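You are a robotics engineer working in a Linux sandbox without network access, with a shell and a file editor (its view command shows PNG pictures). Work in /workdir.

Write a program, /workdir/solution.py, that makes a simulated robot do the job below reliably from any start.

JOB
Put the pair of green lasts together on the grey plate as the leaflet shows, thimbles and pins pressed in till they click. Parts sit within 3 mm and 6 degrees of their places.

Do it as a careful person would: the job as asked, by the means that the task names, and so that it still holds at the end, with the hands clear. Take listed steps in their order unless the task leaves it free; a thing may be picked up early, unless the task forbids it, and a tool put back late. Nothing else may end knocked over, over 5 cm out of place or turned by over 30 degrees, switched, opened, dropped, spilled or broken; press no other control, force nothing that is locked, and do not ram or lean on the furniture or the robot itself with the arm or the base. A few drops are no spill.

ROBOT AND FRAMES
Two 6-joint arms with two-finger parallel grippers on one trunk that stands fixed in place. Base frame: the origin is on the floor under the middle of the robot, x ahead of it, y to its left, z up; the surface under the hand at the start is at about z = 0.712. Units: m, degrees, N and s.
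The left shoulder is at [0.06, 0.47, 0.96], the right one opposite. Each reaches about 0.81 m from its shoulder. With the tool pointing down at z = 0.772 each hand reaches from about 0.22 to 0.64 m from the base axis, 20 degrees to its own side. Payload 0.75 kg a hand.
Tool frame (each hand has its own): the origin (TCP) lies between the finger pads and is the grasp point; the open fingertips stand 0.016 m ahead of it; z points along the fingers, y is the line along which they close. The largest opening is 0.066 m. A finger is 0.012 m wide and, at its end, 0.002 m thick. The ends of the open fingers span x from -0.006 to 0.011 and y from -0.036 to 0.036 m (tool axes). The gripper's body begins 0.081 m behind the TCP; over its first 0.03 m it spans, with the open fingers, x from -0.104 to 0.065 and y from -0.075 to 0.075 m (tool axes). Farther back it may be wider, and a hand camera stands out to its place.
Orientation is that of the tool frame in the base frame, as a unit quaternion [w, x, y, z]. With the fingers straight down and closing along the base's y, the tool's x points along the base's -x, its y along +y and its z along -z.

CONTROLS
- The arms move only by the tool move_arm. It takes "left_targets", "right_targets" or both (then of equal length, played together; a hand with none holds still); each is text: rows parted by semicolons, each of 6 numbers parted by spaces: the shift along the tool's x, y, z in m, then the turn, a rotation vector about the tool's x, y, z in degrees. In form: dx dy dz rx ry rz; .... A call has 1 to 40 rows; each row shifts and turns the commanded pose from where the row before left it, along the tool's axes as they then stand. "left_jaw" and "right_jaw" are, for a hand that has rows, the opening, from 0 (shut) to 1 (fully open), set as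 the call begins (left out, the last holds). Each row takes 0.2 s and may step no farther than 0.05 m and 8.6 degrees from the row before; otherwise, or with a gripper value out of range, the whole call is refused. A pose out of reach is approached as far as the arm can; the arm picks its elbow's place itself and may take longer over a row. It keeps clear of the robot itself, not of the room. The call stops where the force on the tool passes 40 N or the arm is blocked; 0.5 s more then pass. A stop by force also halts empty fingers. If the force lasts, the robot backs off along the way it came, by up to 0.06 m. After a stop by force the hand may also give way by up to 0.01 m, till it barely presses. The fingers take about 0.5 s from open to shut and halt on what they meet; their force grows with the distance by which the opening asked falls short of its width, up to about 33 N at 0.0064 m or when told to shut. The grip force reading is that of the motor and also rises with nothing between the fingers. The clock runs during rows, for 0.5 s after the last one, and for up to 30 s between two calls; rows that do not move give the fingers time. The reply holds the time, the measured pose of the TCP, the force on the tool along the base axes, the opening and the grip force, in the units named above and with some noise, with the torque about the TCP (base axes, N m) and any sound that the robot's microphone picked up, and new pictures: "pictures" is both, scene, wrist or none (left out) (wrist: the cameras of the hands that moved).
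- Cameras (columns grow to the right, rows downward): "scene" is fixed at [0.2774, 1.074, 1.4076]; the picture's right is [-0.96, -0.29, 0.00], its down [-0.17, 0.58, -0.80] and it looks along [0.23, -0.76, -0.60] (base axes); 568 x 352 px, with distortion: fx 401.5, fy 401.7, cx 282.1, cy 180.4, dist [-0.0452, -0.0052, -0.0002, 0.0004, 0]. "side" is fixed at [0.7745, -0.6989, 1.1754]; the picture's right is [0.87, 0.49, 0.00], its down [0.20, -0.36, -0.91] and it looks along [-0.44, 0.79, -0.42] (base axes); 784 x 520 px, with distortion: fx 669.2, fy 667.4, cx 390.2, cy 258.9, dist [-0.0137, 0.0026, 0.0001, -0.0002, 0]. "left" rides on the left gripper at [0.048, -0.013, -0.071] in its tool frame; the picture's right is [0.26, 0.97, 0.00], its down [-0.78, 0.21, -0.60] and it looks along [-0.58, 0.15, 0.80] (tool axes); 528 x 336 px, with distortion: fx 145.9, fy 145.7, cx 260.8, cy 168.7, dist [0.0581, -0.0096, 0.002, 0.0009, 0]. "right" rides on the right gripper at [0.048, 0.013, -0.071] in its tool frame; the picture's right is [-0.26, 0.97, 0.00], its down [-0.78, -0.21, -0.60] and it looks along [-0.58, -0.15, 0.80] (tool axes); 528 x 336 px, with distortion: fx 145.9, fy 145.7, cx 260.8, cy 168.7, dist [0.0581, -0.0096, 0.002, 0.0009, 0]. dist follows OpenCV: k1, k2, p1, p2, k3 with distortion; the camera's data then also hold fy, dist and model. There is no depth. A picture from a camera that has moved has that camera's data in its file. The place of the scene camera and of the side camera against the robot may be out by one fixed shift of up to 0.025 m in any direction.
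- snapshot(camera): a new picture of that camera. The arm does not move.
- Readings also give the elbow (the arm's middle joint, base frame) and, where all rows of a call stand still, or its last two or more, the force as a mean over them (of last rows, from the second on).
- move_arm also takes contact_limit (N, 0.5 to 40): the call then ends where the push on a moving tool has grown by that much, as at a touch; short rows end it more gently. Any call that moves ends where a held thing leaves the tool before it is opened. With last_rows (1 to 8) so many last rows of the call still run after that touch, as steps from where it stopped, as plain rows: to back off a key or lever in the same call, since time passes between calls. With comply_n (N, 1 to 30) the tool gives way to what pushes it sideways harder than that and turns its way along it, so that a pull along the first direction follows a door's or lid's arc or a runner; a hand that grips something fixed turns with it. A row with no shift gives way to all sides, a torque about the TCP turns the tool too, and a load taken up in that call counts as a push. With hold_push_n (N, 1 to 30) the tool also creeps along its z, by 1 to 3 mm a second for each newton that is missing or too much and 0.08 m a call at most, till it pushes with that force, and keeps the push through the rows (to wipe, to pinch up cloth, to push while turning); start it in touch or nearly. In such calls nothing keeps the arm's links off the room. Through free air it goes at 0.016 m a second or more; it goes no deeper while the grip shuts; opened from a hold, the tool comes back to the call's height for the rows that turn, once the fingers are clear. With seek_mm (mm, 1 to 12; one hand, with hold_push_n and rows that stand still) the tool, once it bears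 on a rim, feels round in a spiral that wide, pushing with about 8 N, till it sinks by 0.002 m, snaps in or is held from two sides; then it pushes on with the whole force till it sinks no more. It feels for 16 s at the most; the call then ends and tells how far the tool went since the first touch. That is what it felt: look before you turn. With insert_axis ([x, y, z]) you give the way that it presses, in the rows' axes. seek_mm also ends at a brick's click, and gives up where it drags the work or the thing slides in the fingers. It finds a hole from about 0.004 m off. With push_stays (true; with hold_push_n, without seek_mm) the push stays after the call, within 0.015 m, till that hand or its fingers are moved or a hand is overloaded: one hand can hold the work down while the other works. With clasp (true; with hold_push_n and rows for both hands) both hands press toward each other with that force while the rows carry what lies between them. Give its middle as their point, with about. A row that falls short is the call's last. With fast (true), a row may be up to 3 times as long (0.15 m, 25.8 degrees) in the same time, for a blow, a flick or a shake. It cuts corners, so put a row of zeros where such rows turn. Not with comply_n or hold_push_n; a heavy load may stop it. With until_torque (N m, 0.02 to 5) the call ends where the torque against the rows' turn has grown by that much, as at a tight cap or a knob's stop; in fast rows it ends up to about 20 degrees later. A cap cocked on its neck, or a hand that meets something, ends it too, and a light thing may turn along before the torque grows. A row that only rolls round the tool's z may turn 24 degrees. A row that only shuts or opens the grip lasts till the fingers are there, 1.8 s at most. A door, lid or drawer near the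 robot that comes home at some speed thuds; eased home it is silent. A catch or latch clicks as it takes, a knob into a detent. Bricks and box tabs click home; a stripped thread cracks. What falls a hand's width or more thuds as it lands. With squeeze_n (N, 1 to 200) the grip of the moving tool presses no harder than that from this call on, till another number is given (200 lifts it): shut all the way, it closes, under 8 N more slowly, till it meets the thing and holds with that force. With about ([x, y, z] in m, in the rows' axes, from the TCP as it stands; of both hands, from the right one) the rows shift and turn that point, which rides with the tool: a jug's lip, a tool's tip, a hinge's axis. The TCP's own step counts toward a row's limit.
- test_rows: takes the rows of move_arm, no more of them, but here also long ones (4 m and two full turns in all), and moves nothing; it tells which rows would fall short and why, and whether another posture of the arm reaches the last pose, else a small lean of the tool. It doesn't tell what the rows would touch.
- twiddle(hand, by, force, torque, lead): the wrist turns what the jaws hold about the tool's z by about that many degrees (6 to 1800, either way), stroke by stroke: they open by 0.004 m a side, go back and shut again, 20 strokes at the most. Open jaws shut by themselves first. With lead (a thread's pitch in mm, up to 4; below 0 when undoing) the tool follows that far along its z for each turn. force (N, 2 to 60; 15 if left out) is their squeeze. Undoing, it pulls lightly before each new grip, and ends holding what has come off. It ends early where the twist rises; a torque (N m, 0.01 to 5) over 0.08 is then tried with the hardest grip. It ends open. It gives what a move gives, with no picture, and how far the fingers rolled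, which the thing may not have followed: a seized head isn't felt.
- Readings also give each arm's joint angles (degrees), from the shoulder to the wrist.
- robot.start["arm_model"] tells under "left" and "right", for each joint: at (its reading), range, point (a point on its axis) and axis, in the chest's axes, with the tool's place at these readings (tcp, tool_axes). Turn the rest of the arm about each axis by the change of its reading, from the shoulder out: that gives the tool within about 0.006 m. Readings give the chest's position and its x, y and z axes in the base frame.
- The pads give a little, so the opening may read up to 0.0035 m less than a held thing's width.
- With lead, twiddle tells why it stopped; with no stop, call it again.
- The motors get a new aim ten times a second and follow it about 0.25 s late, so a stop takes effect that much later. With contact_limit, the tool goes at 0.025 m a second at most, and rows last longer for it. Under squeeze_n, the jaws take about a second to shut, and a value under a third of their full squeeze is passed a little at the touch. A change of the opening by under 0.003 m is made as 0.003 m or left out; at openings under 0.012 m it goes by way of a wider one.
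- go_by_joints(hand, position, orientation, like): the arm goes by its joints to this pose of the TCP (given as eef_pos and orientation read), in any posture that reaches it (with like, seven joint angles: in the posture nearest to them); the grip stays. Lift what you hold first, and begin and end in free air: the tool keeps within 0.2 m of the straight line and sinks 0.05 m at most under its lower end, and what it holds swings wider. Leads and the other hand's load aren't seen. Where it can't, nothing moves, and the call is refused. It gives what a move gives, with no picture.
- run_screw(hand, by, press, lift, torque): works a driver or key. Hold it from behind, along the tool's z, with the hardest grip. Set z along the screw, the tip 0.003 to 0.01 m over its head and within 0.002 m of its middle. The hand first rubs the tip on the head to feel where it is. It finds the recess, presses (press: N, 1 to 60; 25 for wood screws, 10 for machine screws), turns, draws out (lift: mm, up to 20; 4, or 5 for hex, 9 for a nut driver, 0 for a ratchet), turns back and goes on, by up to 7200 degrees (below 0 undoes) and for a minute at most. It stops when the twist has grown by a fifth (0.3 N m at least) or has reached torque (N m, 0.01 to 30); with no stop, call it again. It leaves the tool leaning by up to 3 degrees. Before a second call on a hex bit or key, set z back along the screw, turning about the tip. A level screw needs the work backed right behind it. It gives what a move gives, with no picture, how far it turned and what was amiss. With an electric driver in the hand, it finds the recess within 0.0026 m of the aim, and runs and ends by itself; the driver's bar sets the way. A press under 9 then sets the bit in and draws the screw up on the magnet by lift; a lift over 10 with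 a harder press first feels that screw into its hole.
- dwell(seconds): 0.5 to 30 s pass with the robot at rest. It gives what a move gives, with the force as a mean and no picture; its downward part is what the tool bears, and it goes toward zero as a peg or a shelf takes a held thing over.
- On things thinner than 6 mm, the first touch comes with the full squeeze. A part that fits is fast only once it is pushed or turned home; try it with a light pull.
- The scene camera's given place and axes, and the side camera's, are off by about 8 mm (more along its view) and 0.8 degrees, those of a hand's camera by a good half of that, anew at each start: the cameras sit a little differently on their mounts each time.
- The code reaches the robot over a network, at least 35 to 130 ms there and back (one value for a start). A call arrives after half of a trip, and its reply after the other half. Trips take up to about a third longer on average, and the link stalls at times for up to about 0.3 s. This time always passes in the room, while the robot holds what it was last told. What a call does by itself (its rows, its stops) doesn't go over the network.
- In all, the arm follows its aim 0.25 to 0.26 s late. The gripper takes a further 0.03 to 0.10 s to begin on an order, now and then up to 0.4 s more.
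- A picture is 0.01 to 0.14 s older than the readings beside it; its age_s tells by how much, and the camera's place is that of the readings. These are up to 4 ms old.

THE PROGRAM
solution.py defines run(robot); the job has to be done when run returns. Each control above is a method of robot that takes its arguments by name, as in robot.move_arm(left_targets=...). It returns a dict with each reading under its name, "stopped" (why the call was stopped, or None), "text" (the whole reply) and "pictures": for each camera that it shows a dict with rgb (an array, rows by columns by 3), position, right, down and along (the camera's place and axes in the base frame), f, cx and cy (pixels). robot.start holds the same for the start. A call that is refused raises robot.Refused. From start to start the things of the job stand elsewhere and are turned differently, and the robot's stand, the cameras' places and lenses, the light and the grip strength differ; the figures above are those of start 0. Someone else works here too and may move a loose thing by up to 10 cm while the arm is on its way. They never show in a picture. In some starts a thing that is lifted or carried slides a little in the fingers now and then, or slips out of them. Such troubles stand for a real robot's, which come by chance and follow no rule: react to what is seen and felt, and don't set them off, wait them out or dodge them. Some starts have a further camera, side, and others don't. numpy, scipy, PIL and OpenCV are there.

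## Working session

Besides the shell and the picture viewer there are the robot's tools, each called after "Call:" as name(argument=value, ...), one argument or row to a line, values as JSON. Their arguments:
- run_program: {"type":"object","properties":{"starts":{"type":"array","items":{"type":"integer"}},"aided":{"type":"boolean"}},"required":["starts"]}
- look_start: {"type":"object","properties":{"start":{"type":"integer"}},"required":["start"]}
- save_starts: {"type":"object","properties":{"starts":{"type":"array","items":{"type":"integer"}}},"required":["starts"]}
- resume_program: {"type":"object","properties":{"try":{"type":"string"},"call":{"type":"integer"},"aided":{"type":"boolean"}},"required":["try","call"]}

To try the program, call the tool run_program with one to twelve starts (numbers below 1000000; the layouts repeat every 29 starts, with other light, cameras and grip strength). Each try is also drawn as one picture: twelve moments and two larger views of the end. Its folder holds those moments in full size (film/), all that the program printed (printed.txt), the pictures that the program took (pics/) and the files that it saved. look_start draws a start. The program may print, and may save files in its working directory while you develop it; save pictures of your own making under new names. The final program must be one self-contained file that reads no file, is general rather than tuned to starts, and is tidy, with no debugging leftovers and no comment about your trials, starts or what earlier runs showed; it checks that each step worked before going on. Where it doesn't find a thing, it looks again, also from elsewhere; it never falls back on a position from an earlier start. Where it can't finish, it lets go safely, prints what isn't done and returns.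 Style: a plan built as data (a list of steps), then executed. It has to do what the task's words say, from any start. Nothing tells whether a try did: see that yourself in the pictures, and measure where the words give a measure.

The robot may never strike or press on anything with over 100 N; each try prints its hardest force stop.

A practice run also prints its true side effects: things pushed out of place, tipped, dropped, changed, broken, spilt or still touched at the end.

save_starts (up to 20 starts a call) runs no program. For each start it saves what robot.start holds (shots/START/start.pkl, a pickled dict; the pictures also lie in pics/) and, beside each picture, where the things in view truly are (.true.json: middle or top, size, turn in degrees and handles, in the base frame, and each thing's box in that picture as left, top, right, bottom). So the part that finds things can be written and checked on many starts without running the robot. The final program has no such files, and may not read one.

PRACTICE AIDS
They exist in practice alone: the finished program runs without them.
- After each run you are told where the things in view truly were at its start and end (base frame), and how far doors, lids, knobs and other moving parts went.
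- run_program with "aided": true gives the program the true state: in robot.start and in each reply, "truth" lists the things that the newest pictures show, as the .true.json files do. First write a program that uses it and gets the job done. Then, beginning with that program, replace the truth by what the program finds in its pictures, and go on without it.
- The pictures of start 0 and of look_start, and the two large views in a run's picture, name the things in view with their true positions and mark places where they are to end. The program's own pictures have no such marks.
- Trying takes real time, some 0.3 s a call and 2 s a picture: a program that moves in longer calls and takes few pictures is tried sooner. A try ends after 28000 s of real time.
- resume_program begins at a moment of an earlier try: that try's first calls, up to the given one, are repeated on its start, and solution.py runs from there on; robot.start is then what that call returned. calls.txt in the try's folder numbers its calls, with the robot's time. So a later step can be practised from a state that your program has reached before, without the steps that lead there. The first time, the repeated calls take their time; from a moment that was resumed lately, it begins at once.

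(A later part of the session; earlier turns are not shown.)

```bash
cd /workdir; cat src/70_plan.py src/90_run.py
```

```text
# ---------------------------------------------------------------- seats and grasps

class Seat:
    """Where a part belongs, and how it goes in; all heights count from its final place, in mm.

    It first meets its seat with the point `tip` at the height `entry`, is pushed in with up to `force`, and is
    let go at the height `release`. Till it is near its entry it keeps `aside` of its place. It counts as fitted
    within `limits` at its point `datum`: sideways and upward in mm, tilted and turned in degrees.
    """

    def __init__(self, bases, local, limits=None, tip=(0, 0, 0), entry=0.0, release=0.0, force=5.0, aside=(0, 0, 0), datum=(0, 0, 0)):
        self.bases, self.local, self.limits, self.force = bases, local, limits, force
        self.entry, self.release = entry * MM, release * MM
        self.tip, self.aside, self.datum = np.array([tip, aside, datum]) * MM

    def frame(self, bench):
        frames = [bench.things[name].frame for name in self.bases] or [np.eye(4)]
        if len(frames) == 2:
            left, right = (frame[:3, 3] for frame in frames)
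            frames = [pose((left + right) / 2, about("z", heading(left - right)))]
        return frames[0] @ self.local

    def error(self, bench, thing, point=np.zeros(3)):
        """The step from a point of a thing to the nearest of the poses in which it sits."""
        return step_to(thing.frame @ pose(point), thing.kind.aligned(self.frame(bench), thing.frame) @ pose(point))


SEATS = {"tie": Seat(["left thimble", "right thimble"], at(z=16), (3, 3, 3, 5), (0, 0, -22), entry=22, force=10)}
for hand, sense in SIGN.items():
    SEATS.update({
        f"{hand} heel plate": Seat(["plate"], at(-50.4, 43.3 * sense, POCKET_FLOOR), (4, 4, 12, 10), entry=2.7),
        f"{hand} body": Seat(["plate"], at(0, 42 * sense, PLATE_TOP), (2.6, 2.5, 2.4, 4), (-25, 0, 0), entry=11, force=10),
        f"{hand} thimble": Seat([f"{hand} body"], at(BORE[0], BORE[1] * sense, CROWN - 13), (3.5, 27, 12, 180), (0, 0, -16),
                                entry=29, release=20.5),
        f"{hand} block": Seat([f"{hand} body"], at(0.2, 0, STEP), (2.4, 2.5, 8, 7), (DOWEL[0], DOWEL[1] * sense, 0),
                              entry=8.5, force=6, aside=(4, 0, 0), datum=(PIN_HOLE[0], PIN_HOLE[1] * sense, CROWN - STEP)),
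        f"{hand} pin": Seat([f"{hand} block"], at(PIN_HOLE[0], PIN_HOLE[1] * sense, CROWN - STEP), (3.5, 38, 12, 180), (0, 0, -44),
                            entry=44, release=27, force=4.5)})
FLUSH = (2.2, 0.45, 3.6, 4.5)


class Grasp:
    """A way to hold a part: where the fingertips are on it, how wide it is there, and how the tool stands, in mm and degrees.

    With a positive pitch the camera rises. The part may turn by `play` out of the plane of the jaws.
    For a `low` grasp the fingertips go down till they touch what the part stands on.
    """

    def __init__(self, point, width, yaw, pitch, roll=0, cost=0.0, play=0.7, depth=0.0, spare=14, low=False):
        rotation = about("z", yaw) @ DOWN @ about("y", pitch) @ about("x", roll)
        self.pad = FINGERTIP - UP * depth * MM
        self.tool = pose(np.array(point) * MM - rotation @ self.pad, rotation)
        self.width, self.cost, self.play, self.low = width * MM, cost, play, low
        self.opening = min(self.width + spare * MM, WIDEST)
        self.hand = hand_points(self.opening)


def grasps(point, width, pitches, rolls=(0,), yaws=(0, 180), **more):
    """Grasps from both ends at all the leans given, the upright ones preferred."""
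    return [Grasp(point, width, yaw, pitch, roll, abs(pitch) / 25 + abs(roll) / 6, **more)
            for yaw in yaws for pitch in pitches for roll in rolls]


def slanting_grasps(point, width):
    """Grasps of a lying round part; the cheap ones still serve when it stands."""
    costs = {55: 0, 62: 0.4, 47: 0.4, 70: 1.2, -55: 1.5, -65: 2} | dict.fromkeys((80, 90, 105, 120, 135, -80, -100, -120), 3)
    return [Grasp(point, width, 0, pitch, cost=cost + (depth < 2) * 1.5, depth=depth, spare=11)
            for depth in (2.2, 0.8) for pitch, cost in costs.items()]


def block_grasps(x, y):
    """A block is slippery and narrows upward, so the lower corners of the fingertips take it at its very foot."""
    for yaw, pitch, roll in itertools.product((0, 180), range(-40, 41, 5), (0, 3, -3)):
        edge = (about("z", yaw) @ DOWN @ about("y", pitch))[:, 0]
        corner = -4.85 * np.sign(edge[2]) * edge * [min(abs(pitch) / 25, 1), 0, 1]
        yield Grasp(np.r_[x, y, 0.8 + abs(roll) / 2] - corner, 45, yaw, pitch, roll, abs(pitch) / 20 + abs(roll) / 2,
                    play=4, spare=12, low=True)


LEANS = (0, 10, -10, 20, -20, 30, -30)
GRASPS = {
    HEEL: grasps((-0.15, 0, 5.2), 25.1, LEANS, play=4)
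    + [Grasp((-0.15, y, 5.2 + abs(pitch) / 25), 4.6, yaw, pitch, cost=0.8 + abs(pitch) / 25, play=8)
       for y in (-10.2, 10.2) for yaw in range(0, 360, 45) for pitch in (0, 15, -15, 30, -30, -42)],
    THIMBLE: slanting_grasps((0, 0, 0), 11.3)
    + [Grasp((0, 0, 0), 32, 0, 0, roll, cost=2, play=4, depth=2.5, spare=12) for roll in (94.7, -94.7, 85.3, -85.3)],
    PIN: [Grasp((0, 0, 7), 12.3, 0, pitch, cost=abs(pitch + 20) / 25 + (pitch > 0) - 2, depth=3.5)
          for pitch in (0, -10, -20, -30, -40, -48, -55, 20, 35, 50)] + slanting_grasps((0, 0, 6), 12.3),
    TIE: grasps((0, 0, 7), 15.5, LEANS + (40, -40), (0, 6, -6), depth=3.5)}
# Grasps that would not bear a part, but serve to draw it out of a tight place.
DRAGS = {}
for hand, sense in SIGN.items():
    GRASPS[BODY[hand]] = grasps((-10, 1.5 * sense, 15), 52, LEANS, (0, 6, -6, 12, -12), play=3, depth=2)
    DRAGS[BODY[hand]] = grasps((-48, 3 * sense, 15), 39, LEANS + (40, -40), (0, 10, -10, 20, -20), play=3, depth=2)
    GRASPS[BLOCK[hand]] = list(block_grasps(-16, 1.2 * sense))
    DRAGS[BLOCK[hand]] = (list(block_grasps(-4, 1.5 * sense)) + list(block_grasps(6, 1.5 * sense))
                          + grasps((-7, 1.5 * sense, 23), 31.5, LEANS + (40, -40), (0, 10, -10), (90, 270), play=4))
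PRESSES = {kind: [Grasp((0, 0, top), 0, 0, pitch, cost=abs(pitch) / 10, spare=opening) for pitch in LEANS]
           for kind, top, opening in ((THIMBLE, 16, 7), (PIN, 15, 0))}
TUCKS = [grasps((0, 0, PLATE_TOP - POCKET_FLOOR + 0.5), 25, LEANS, yaws=(90, 270), spare=19),
         grasps((9.5, 0, PLATE_TOP - POCKET_FLOOR + 0.5), 33, LEANS, spare=19)]


def strain(side, tool, hand, terrain, rise):
    """How awkward a pose is for an arm; endless if it is out of reach or the hand would touch something."""
    joints = joints_for(side, tool, 4)
    if joints is None or joints_for(side, shifted(tool, UP * rise), 0) is None:
        return np.inf
    points, tips = carry(tool, hand), hand[:, 2] > -0.005
    if terrain.gaps(points[tips], terrain.near).min() < 0.5 * MM or terrain.gaps(points[~tips], terrain.close).min() < 1.5 * MM:
        return np.inf
    crowding = np.interp(terrain.gaps(points[~tips], terrain.wide).min(), [-0.04, -0.005, 0.012], [5, 1.5, 0])
    limits = np.array([(50 - joints[2]) / 12, (34 - joints[4]) / 12, (abs(joints[5]) - 150) / 20])
    return crowding + np.maximum(limits, 0).sum() + abs(joints[5]) / 600 + abs(joints[2] - 90) / 120


def stance(side, kind, frame, held, hand, terrain, rise=0.05):
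    """The least strain in holding a thing at a pose, and the tool's pose that gives it."""
    tools = [frame @ spin @ held for spin in kind.spins]
    return min(((strain(side, tool, hand, terrain, rise), tool) for tool in tools), key=lambda pair: pair[0])


def ways(kind, frame, terrain, choices, rise=0.05):
    """The strain of each choice of arm and grasp that can hold a thing at a pose."""
    strains = {(side, grasp): stance(side, kind, frame, grasp.tool, grasp.hand, terrain, rise)[0] for side, grasp in choices}
    return {choice: value for choice, value in strains.items() if value < np.inf}


def cheapest(starts, ends):
    both = [(starts[choice] + ends[choice] + choice[1].cost, choice) for choice in starts if choice in ends]
    return min(both, key=lambda pair: pair[0], default=(np.inf, None))


def free_spots(bench, kind, terrain):
    """Poses at which a thing can be set down between the other things, as far forward as any of them has lain."""
    outside = terrain.outside(np.r_[bench.cleared, np.minimum(bench.cleared, [bench.cleared[:, 0].min(), 9, 9])])
    (x0, y0), (x1, y1) = stretch(bench)
    for x, y, yaw in itertools.product(np.arange(x0, x1, 0.025), np.arange(y0, y1, 0.025), range(0, 360, 30)):
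        frame = flat(x, y, yaw) @ kind.lies
        cells = tuple(terrain.cells(carry(frame, kind.mesh.points[::2])).T)
        if outside[cells].max() == 0 and terrain.wide[cells].max() < TABLE + MM:
            yield frame


def slides(thing, terrain):
    """Poses to which a thing can be drawn straight over the bench."""
    middle = pose(thing.middle)
    for length, toward, yaw in itertools.product((0.035, 0.06, 0.085), range(0, 360, 30), (0, 25, -25)):
        path = [middle @ pose(about("z", toward)[:, 0] * length * share) @ at(yaw=yaw * share) @ inverse(middle) @ thing.frame
                for share in np.linspace(0, 1, 6)]
        clashes = [(terrain.gaps(carry(frame, thing.kind.mesh.points), terrain.close) < -3 * MM).sum() for frame in path]
        if max(clashes) == clashes[0] and clashes[-1] == 0:
            yield path[-1]


def choose(bench, thing, seat):
    """The arm, grasp and seat for a thing's next move: its own seat, or a spot on the way where it can be taken anew."""
    kind, terrain, goal = thing.kind, bench.terrain(without=thing), seat.frame(bench)
    choices, spots = list(itertools.product(SIGN, GRASPS[kind])), []
    starts = ways(kind, thing.frame, terrain, choices)
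    ends = ways(kind, shifted(goal, UP * seat.release), terrain, choices, seat.entry - seat.release + 0.02)
    cost, choice = cheapest(starts, ends)
    if not starts:
        starts, spots = ways(kind, thing.frame, terrain, itertools.product(SIGN, DRAGS.get(kind, []))), slides(thing, terrain)
        ends = {choice: ends.get(choice, 4) for choice in choices}
    elif cost > 4 and kind.lies is not None:
        halfway = (thing.frame[:2, 3] + 2 * goal[:2, 3]) / 3 - [0.05, 0]
        spots = sorted(free_spots(bench, kind, terrain), key=lambda spot: np.linalg.norm(spot[:2, 3] - halfway))
    for count, spot in enumerate(spots):
        there, first = cheapest(starts, ways(kind, spot, terrain, starts))
        onward = cheapest(ways(kind, spot, terrain, ends), ends)[0] if first else np.inf
        if 2 + there / 2 + onward < cost:
            cost, choice, seat = 2 + there / 2 + onward, first, Seat([], spot)
        if cost < 3.5 + count / 60:
            break
    require(choice, f"there is no way to move the {thing.name}")
    thing.cost = cost
    return bench.arms[choice[0]], choice[1], seat


def choose_touch(bench, thing, frame, touches):
    """The arm, the way and the tool's pose for touching a thing at a pose."""
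    terrain = bench.terrain(without=thing)
    strains = ways(thing.kind, frame, terrain, itertools.product(SIGN, touches), 0.04)
    require(strains, f"no hand can get at the {thing.name}")
    side, touch = min(strains, key=lambda choice: strains[choice] + 2 * choice[1].cost)
    return bench.arms[side], touch, stance(side, thing.kind, frame, touch.tool, touch.hand, terrain, 0.04)[1]


# ---------------------------------------------------------------- the job

PLAN = [
    (survey, "plate"),
    (fit, "left heel plate"), (tuck, "left heel plate"), (fit, "right heel plate"), (tuck, "right heel plate"),
    (fit, "left body"), (fit, "right body"),
    (fit, "left thimble"), (press, "left thimble"), (fit, "right thimble"), (press, "right thimble"),
    (fit, "left block"), (fit, "right block"),
    (fit, "left pin"), (press, "left pin"), (fit, "right pin"), (press, "right pin"),
    (fit, "tie")]
ATTEMPTS = 9


def carry_out(bench, action, name):
    """Repeats a step till it is done, recovering from setbacks; tells whether it was."""
    for attempt in range(ATTEMPTS):
        try:
            if action(bench, bench.things[name], attempt):
                return True
        except Setback as setback:
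            print(f"To {action.__name__} the {name}: {setback}")
            say(f"!!!! {setback}")
            recover(bench)
    return False


def work(bench, steps):
    while steps and carry_out(bench, *steps[0]):
        save(bench, str(PLAN.index(steps[0]) + 1))
        steps.pop(0)
    recover(bench)
    for action, name in steps:
        print(f"Not done: {action.__name__} the {name}")
```

```bash
cd /workdir; cat src/80_work.py
```

```text
# ---------------------------------------------------------------- picking and placing

# Where a part is tried, in mm from where its seat is seen, till it goes in.
TRIALS = [(0, 0), (0, 0), (0, 0), (1.2, 0), (-1.2, 0), (0, 1.2), (0, -1.2)]
HOVER = 4 * MM


def sees(bench, arm, thing, leeway=None, worth=0.0):
    fit = bench.look(arm, thing, leeway)[1]
    return fit is not None and fit.sound and fit.worth > worth


def about_pads(arm, mm, degrees):
    """The doubt of a held thing that may slide and turn about the place where the fingers touch it."""
    carried = lever(arm.held.pose.value[:3, 3] - arm.grasp.pad)
    return carried @ spread(mm, degrees) @ carried.T


def grips(arm):
    return max(arm.grasp.width - 7 * MM, 1.2 * MM) < arm.opening < arm.grasp.width + 4 * MM


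def watch(bench, arm):
    """Makes sure that the held thing is still in the fingers, and learns how it may have slid."""
    play, seen = arm.grasp.play + 1, []
    for eye in (arm, bench.other(arm)):
        if not eye.parked:
            seen.append(any(sees(bench, eye, arm.held, about_pads(arm, [3 * k, 0.5, 3 * k], [play, 8 * k, play])) for k in (1, 2.5)))
            require(grips(arm), f"the {arm.held.name} has left the fingers")
    return seen


def confirm(bench, arm, thing):
    """Makes sure that a thing lies under the fingers, and the way round it was thought to."""
    view, fit = bench.look(arm, thing, loose_doubt(3, 6))
    if fit is None or fit.worth < 0.6:
        mark, frame = likeliest([bench.around(view, thing)], thing.kind, [(0, thing.frame)])
        if mark > 0.58 and np.linalg.norm(step_to(thing.frame, frame)[3:]) > 1:
            thing.put(frame, loose_doubt(2, 3))
            thing.measured, fit = True, None
    require(fit is not None and fit.sound, f"the {thing.name} does not lie as it seemed to")


def take(bench, arm, thing, grasp, squeeze=200):
    """Closes the fingers on a thing."""
    kind, held, terrain = thing.kind, inverse(grasp.tool), bench.terrain(without=thing)
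    planned = stance(arm.side, kind, thing.frame, grasp.tool, grasp.hand, terrain)[1]

    def goal(height):
        return shifted(kind.aligned(thing.frame, planned @ held) @ grasp.tool, UP * height)

    bench.travel(arm, goal(0.02), grasp.opening, descend=False)
    for height in (0.03, 5 * MM):
        require(sees(bench, arm, thing, loose_doubt(3, 6)), f"the {thing.name} is not where it was")
        arm.approach(goal(height), grasp.pad)
    confirm(bench, arm, thing)
    if grasp.low and terrain.gaps(carry(goal(0), grasp.hand), terrain.near).min() < 5 * MM:
        arm.settle(goal(3.5 * MM), grasp.pad, 0.9 * MM, 1.5 * MM, 4)
        arm.glide(goal(-4 * MM), grasp.pad, LIGHT_TOUCH)
    else:
        arm.settle(goal(0), grasp.pad, 0.9 * MM, 0.8 * MM, 6)
    note("at grasp", arm, thing, arm.miss(goal(0), grasp.pad))
    arm.grasp, thing.origin = grasp, thing.frame
    arm.grip(min(grasp.width + 3 * MM, grasp.opening))
    arm.grip(0, squeeze)
    require(grips(arm), f"the fingers have missed the {thing.name}")
    thing.pose.loosen(spread([1.5, 1.5, 0.3], [1, 1, 4]))
    thing.attach(arm)
    thing.pose.observe(kind.aligned(held, thing.pose.value),
                       about_pads(arm, [20, 35 * grasp.width + 0.1, 20], [grasp.play, 30, grasp.play]))


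def pick(bench, arm, thing, grasp):
    """Takes a thing and lifts it clear."""
    stood = thing.stands
    take(bench, arm, thing, grasp)
    sees(bench, arm, thing)
    if stood:
        require(arm.glide(shifted(arm.tool, UP * 0.02), grasp.pad, 28, 0.03, 4 * MM) < 5 * MM, f"the {thing.name} is stuck")
    arm.rise(0.02)
    watch(bench, arm)
    note("lifted", arm, thing, step_to(thing.kind.aligned(inverse(grasp.tool), thing.pose.value), thing.pose.value))


class Delivery:
    """The way of a held thing into a seat."""

    def __init__(self, bench, arm, seat):
        self.bench, self.arm, self.seat, self.thing = bench, arm, seat, arm.held
        self.depth, self.aside = seat.entry - seat.release, seat.aside
        frame, terrain = shifted(seat.frame(bench), UP * seat.release), bench.terrain()
        for held in (inverse(self.thing.pose.value), arm.grasp.tool):
            value, self.planned = stance(arm.side, self.thing.kind, frame, held, arm.grasp.hand, terrain, self.depth + 0.02)
            if value < np.inf:
                break

    @property
    def tip(self):
        return carry(self.thing.pose.value, self.seat.tip)

    def goal(self, height):
        frame = self.thing.kind.aligned(self.seat.frame(self.bench) @ pose(self.aside), self.planned @ self.thing.pose.value)
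        return shifted(frame @ inverse(self.thing.pose.value), UP * height)

    def miss(self, height):
        return self.arm.miss(self.goal(height), self.tip)

    def askew(self):
        """Whether the thing has turned so far in the fingers that the hand has to come anew."""
        return np.linalg.norm(self.miss(0)[3:]) > 7 * DEG

    def come_near(self):
        self.bench.travel(self.arm, self.goal(self.seat.entry + 0.012), descend=False)
        for height in (0.012, HOVER + 2 * MM):
            watch(self.bench, self.arm)
            if self.askew():
                return
            self.arm.approach(self.goal(self.seat.entry + height), self.tip)

    def line_up(self, aside):
        """Hovers over the seat till the pictures agree; tells whether it came to that."""
        self.aside, height = aside, self.seat.entry + HOVER
        for _ in range(4):
            seen = watch(self.bench, self.arm)
            note(f"hover {np.array(seen, int)}", self.arm, self.thing, self.miss(height))
            if self.askew():
                return False
            off = np.hypot(*self.miss(height)[:2])
            self.arm.settle(self.goal(height), self.tip, 0.7 * MM, 2 * MM, 6)
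            if off < 2 * MM:
                break
        return True

    def lower(self):
        """Lowers the thing and tells whether it went in; if not, it is lifted off again."""
        self.arm.glide(self.goal(self.seat.release - 0.5 * MM), self.tip, self.seat.force, self.depth - 2 * MM)
        if self.seat.release:
            watch(self.bench, self.arm)
        miss = self.miss(self.seat.release)
        note("down", self.arm, self.thing, miss)
        if not self.depth or -miss[2] < max(3.5 * MM, self.depth - 5 * MM) and np.hypot(*miss[:2]) < 4 * MM:
            return True
        self.arm.rise(max(miss[2] + self.depth + HOVER, HOVER))
        return False


def place(bench, arm, seat):
    """Brings the held thing into a seat and lets it go. The other hand's camera helps with pins and after a miss."""
    thing, way = arm.held, None
    for count, trial in enumerate(TRIALS):
        if way is None or way.askew():
            way = Delivery(bench, arm, seat)
            way.come_near()
            if way.askew():
                continue
        if count or thing.stands and thing.kind is PIN:
            bench.assist(arm, carry(thing.frame, seat.tip) + UP * 5 * MM)
        if way.line_up(np.r_[trial, 0] * MM) and way.lower():
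            thing.detach()
            arm.grip(min(arm.grasp.width + 8 * MM, arm.grasp.opening))
            return arm.rise(0.03)
    raise Setback(f"the {thing.name} does not go in")


def drag(bench, arm, thing, grasp, spot):
    """Draws a thing over the bench to a spot."""
    take(bench, arm, thing, grasp, squeeze=9)
    with contextlib.suppress(Setback):
        arm.go_straight(spot @ inverse(thing.frame) @ arm.tool)
    thing.detach()
    thing.put(spot, loose_doubt(10, 20))
    thing.checked = False
    arm.grip(grasp.opening)
    arm.rise(0.02)


def measure(bench, thing, ways):
    """Looks at a thing that was just let go over its seat, from where the hand is and then in the given ways."""
    arm, fall = bench.worker, min(SEATS[thing.name].error(bench, thing)[2], 0)
    thing.pose.loosen(spread([1, 1, 1 - fall / MM / 2], MM / thing.kind.radius / DEG))
    thing.pose.value = shifted(thing.frame, UP * fall * 0.7)
    seen = [sees(bench, eye, thing, spread(3, 6)) for eye in (bench.other(arm), arm) if not eye.parked]
    for way in ways if any(seen) else CLOSE_VIEWS:
        if bench.aim_at(arm, thing.middle, 0.1 + thing.kind.radius, *way):
            seen.append(sees(bench, arm, thing, spread(3, 6), 0.56))
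    note(f"measured {np.array(seen, int)}", arm, thing, SEATS[thing.name].error(bench, thing))
    require(any(seen[-2:]), f"the {thing.name} is not seen in its place")


def sits(bench, thing, limits, allowance=1.0):
    """Whether a thing is on its seat within limits: sideways and upward in mm, tilted and turned in degrees."""
    seat = SEATS[thing.name]
    error = seat.error(bench, thing, seat.datum)
    off = np.hypot(*error[:2]) / MM, -error[2] / MM, np.hypot(*error[3:5]) / DEG, abs(error[5]) / DEG
    return bool((np.array(off) < np.array(limits) * allowance).all())


def trust_seat(bench, thing):
    """Takes in that a thing stands level on its seat."""
    thing.pose.loosen(spread([0, 0, 0.5], [0.5, 0.5, 0]))
    thing.pose.observe(nudged(thing.frame, SEATS[thing.name].error(bench, thing)), spread([3, 3, 0.1], [0.1, 0.1, 3]))


# ---------------------------------------------------------------- after a setback

def put_back(bench, arm):
    """Returns a thing that is still in the fingers to where it was taken from."""
    thing = arm.held
    if thing and grips(arm):
        racked = thing.kind.stands is not None and thing.origin[2, 2] > 0.9
        arm.rise(0.015)
        place(bench, arm, Seat([], thing.origin, tip=SEATS[thing.name].tip / MM, entry=18 * racked))


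def open_hand(bench, arm):
    """Opens the fingers. What they held is reckoned to have dropped on its seat, on its old place, or between."""
    thing = arm.held
    if thing:
        thing.detach()
        below = shifted(thing.origin, (thing.frame - thing.origin)[:3, 3] * [1, 1, 0])
        near = [frame for frame in (thing.origin, SEATS[thing.name].frame(bench)) if np.hypot(*(frame - below)[:2, 3]) < 0.025]
        thing.put((near + [below])[0], loose_doubt(10, 20))
        thing.checked, thing.fallen = False, True
    if not arm.parked:
        arm.grip(np.clip(arm.opening + 8 * MM, 0.02, WIDEST))


def recover(bench):
    """Empties the working hand and takes both arms to their resting poses."""
    arm = bench.worker
    for remedy, subject in [(put_back, arm), (open_hand, arm)] + [(Bench.park, bench.other(arm)), (Bench.park, arm)] * 2:
        try:
            remedy(bench, subject)
        except Setback as setback:
            print(f"While recovering: {setback}")
            say(f"!!!! recovering: {setback}")


# ---------------------------------------------------------------- the steps of the job

def fit(bench, thing, attempt):
    """Moves a part to its seat, or to a spot from which it can be taken there. Tells whether it now sits."""
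    seat, askew, thing.measured = SEATS[thing.name], thing.measured, False
    if not askew:
        locate(bench, thing)
    if askew or not sits(bench, thing, seat.limits, 1.5):
        arm, grasp, target = choose(bench, thing, seat)
        note(f"== {thing.name} cost {thing.cost:.1f} {'seat' if target is seat else 'relay'}", arm, thing)
        if grasp in GRASPS[thing.kind]:
            pick(bench, arm, thing, grasp)
            place(bench, arm, target)
        else:
            drag(bench, arm, thing, grasp, target.local)
        if target is not seat:
            return False
    final, thing.fallen = thing.kind not in (HEEL, *PRESSES), True
    measure(bench, thing, CLOSE_VIEWS * final)
    thing.seated = sits(bench, thing, seat.limits, 1.3 if attempt > 2 else 1)
    thing.measured = not thing.seated
    if thing.seated and final:
        trust_seat(bench, thing)
    return thing.seated


def tuck(bench, thing, attempt):
    """Draws the fingertips over the rim of a heel plate's pocket, both ways. Tells whether it then lies flush."""
    if not thing.seated and not fit(bench, thing, attempt):
        return False
    seat = SEATS[thing.name]

    def goal(height):
        return shifted(seat.frame(bench) @ touch.tool, UP * height)

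    for touches in TUCKS:
        try:
            arm, touch, _ = choose_touch(bench, thing, seat.frame(bench), touches)
        except Setback:
            continue
        bench.travel(arm, goal(0.02), touch.opening)
        thing.pose.loosen(spread(1, 3))
        bench.look(arm)
        arm.approach(goal(5 * MM), FINGERTIP)
        arm.settle(goal(4 * MM), FINGERTIP, MM, 1.5 * MM, 4)
        arm.glide(goal(-4 * MM), FINGERTIP, LIGHT_TOUCH)
        note("tuck", arm, thing, arm.miss(goal(0), FINGERTIP))
        with contextlib.suppress(Setback):
            arm.grip(touch.width, squeeze=8)
        note("tucked", arm, thing, arm.miss(goal(0), FINGERTIP))
        if arm.opening > touch.width + 2.5 * MM:
            arm.grip(arm.opening + 4 * MM)
        arm.rise(0.02)
    thing.seated = False
    measure(bench, thing, CLOSE_VIEWS)
    flush = sits(bench, thing, FLUSH, 1 + attempt // 2 * 0.7)
    thing.seated = flush or attempt % 2 == 0 and sits(bench, thing, seat.limits)
    thing.measured = not thing.seated
    if flush:
        trust_seat(bench, thing)
    return flush


def press(bench, thing, attempt):
    """Pushes a thimble or a pin home with the fingertips. Tells whether it has clicked."""
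    seat = SEATS[thing.name]
    if not thing.seated and not fit(bench, thing, attempt):
        return False
    arm, touch, tool = choose_touch(bench, thing, seat.frame(bench), PRESSES[thing.kind])

    def goal(height):
        top = shifted(thing.frame, UP * seat.error(bench, thing)[2]) @ touch.tool
        return pose(carry(top, FINGERTIP) - tool[:3, :3] @ FINGERTIP + UP * height, tool[:3, :3])

    def proud():
        return max(-seat.error(bench, thing)[2], 0)

    bench.travel(arm, goal(proud() + 0.015), touch.opening)
    seen = sees(bench, arm, thing, spread([2, 2, 6], 4))
    arm.approach(goal(proud() + 4 * MM), FINGERTIP)
    thing.seated = sees(bench, arm, thing) or seen
    require(thing.seated, f"the {thing.name} is not in its hole")
    arm.settle(goal(proud() + 3 * MM), FINGERTIP, 0.7 * MM, 1.5 * MM, 5)
    snaps = arm.snaps
    note("press", arm, thing, arm.miss(goal(0), FINGERTIP))
    with contextlib.suppress(Setback):
        arm.glide(goal(-6 * MM), FINGERTIP, 30, 0.06, 3 * MM)
    note(f"pressed {arm.snaps - snaps}", arm, thing, arm.miss(goal(0), FINGERTIP))
    left = -arm.miss(goal(0), FINGERTIP)[2]
    thing.pose.loosen(spread([0.5, 0.5, 1], 1))
    thing.pose.value = shifted(thing.frame, UP * (np.clip(left, 0, proud()) - proud()))
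    arm.rise(0.025)
    if arm.snaps > snaps:
        trust_seat(bench, thing)
        return True
    measure(bench, thing, CLOSE_VIEWS)
    return attempt > 1 and sits(bench, thing, (2.5, 1.2, 5, 180))
```

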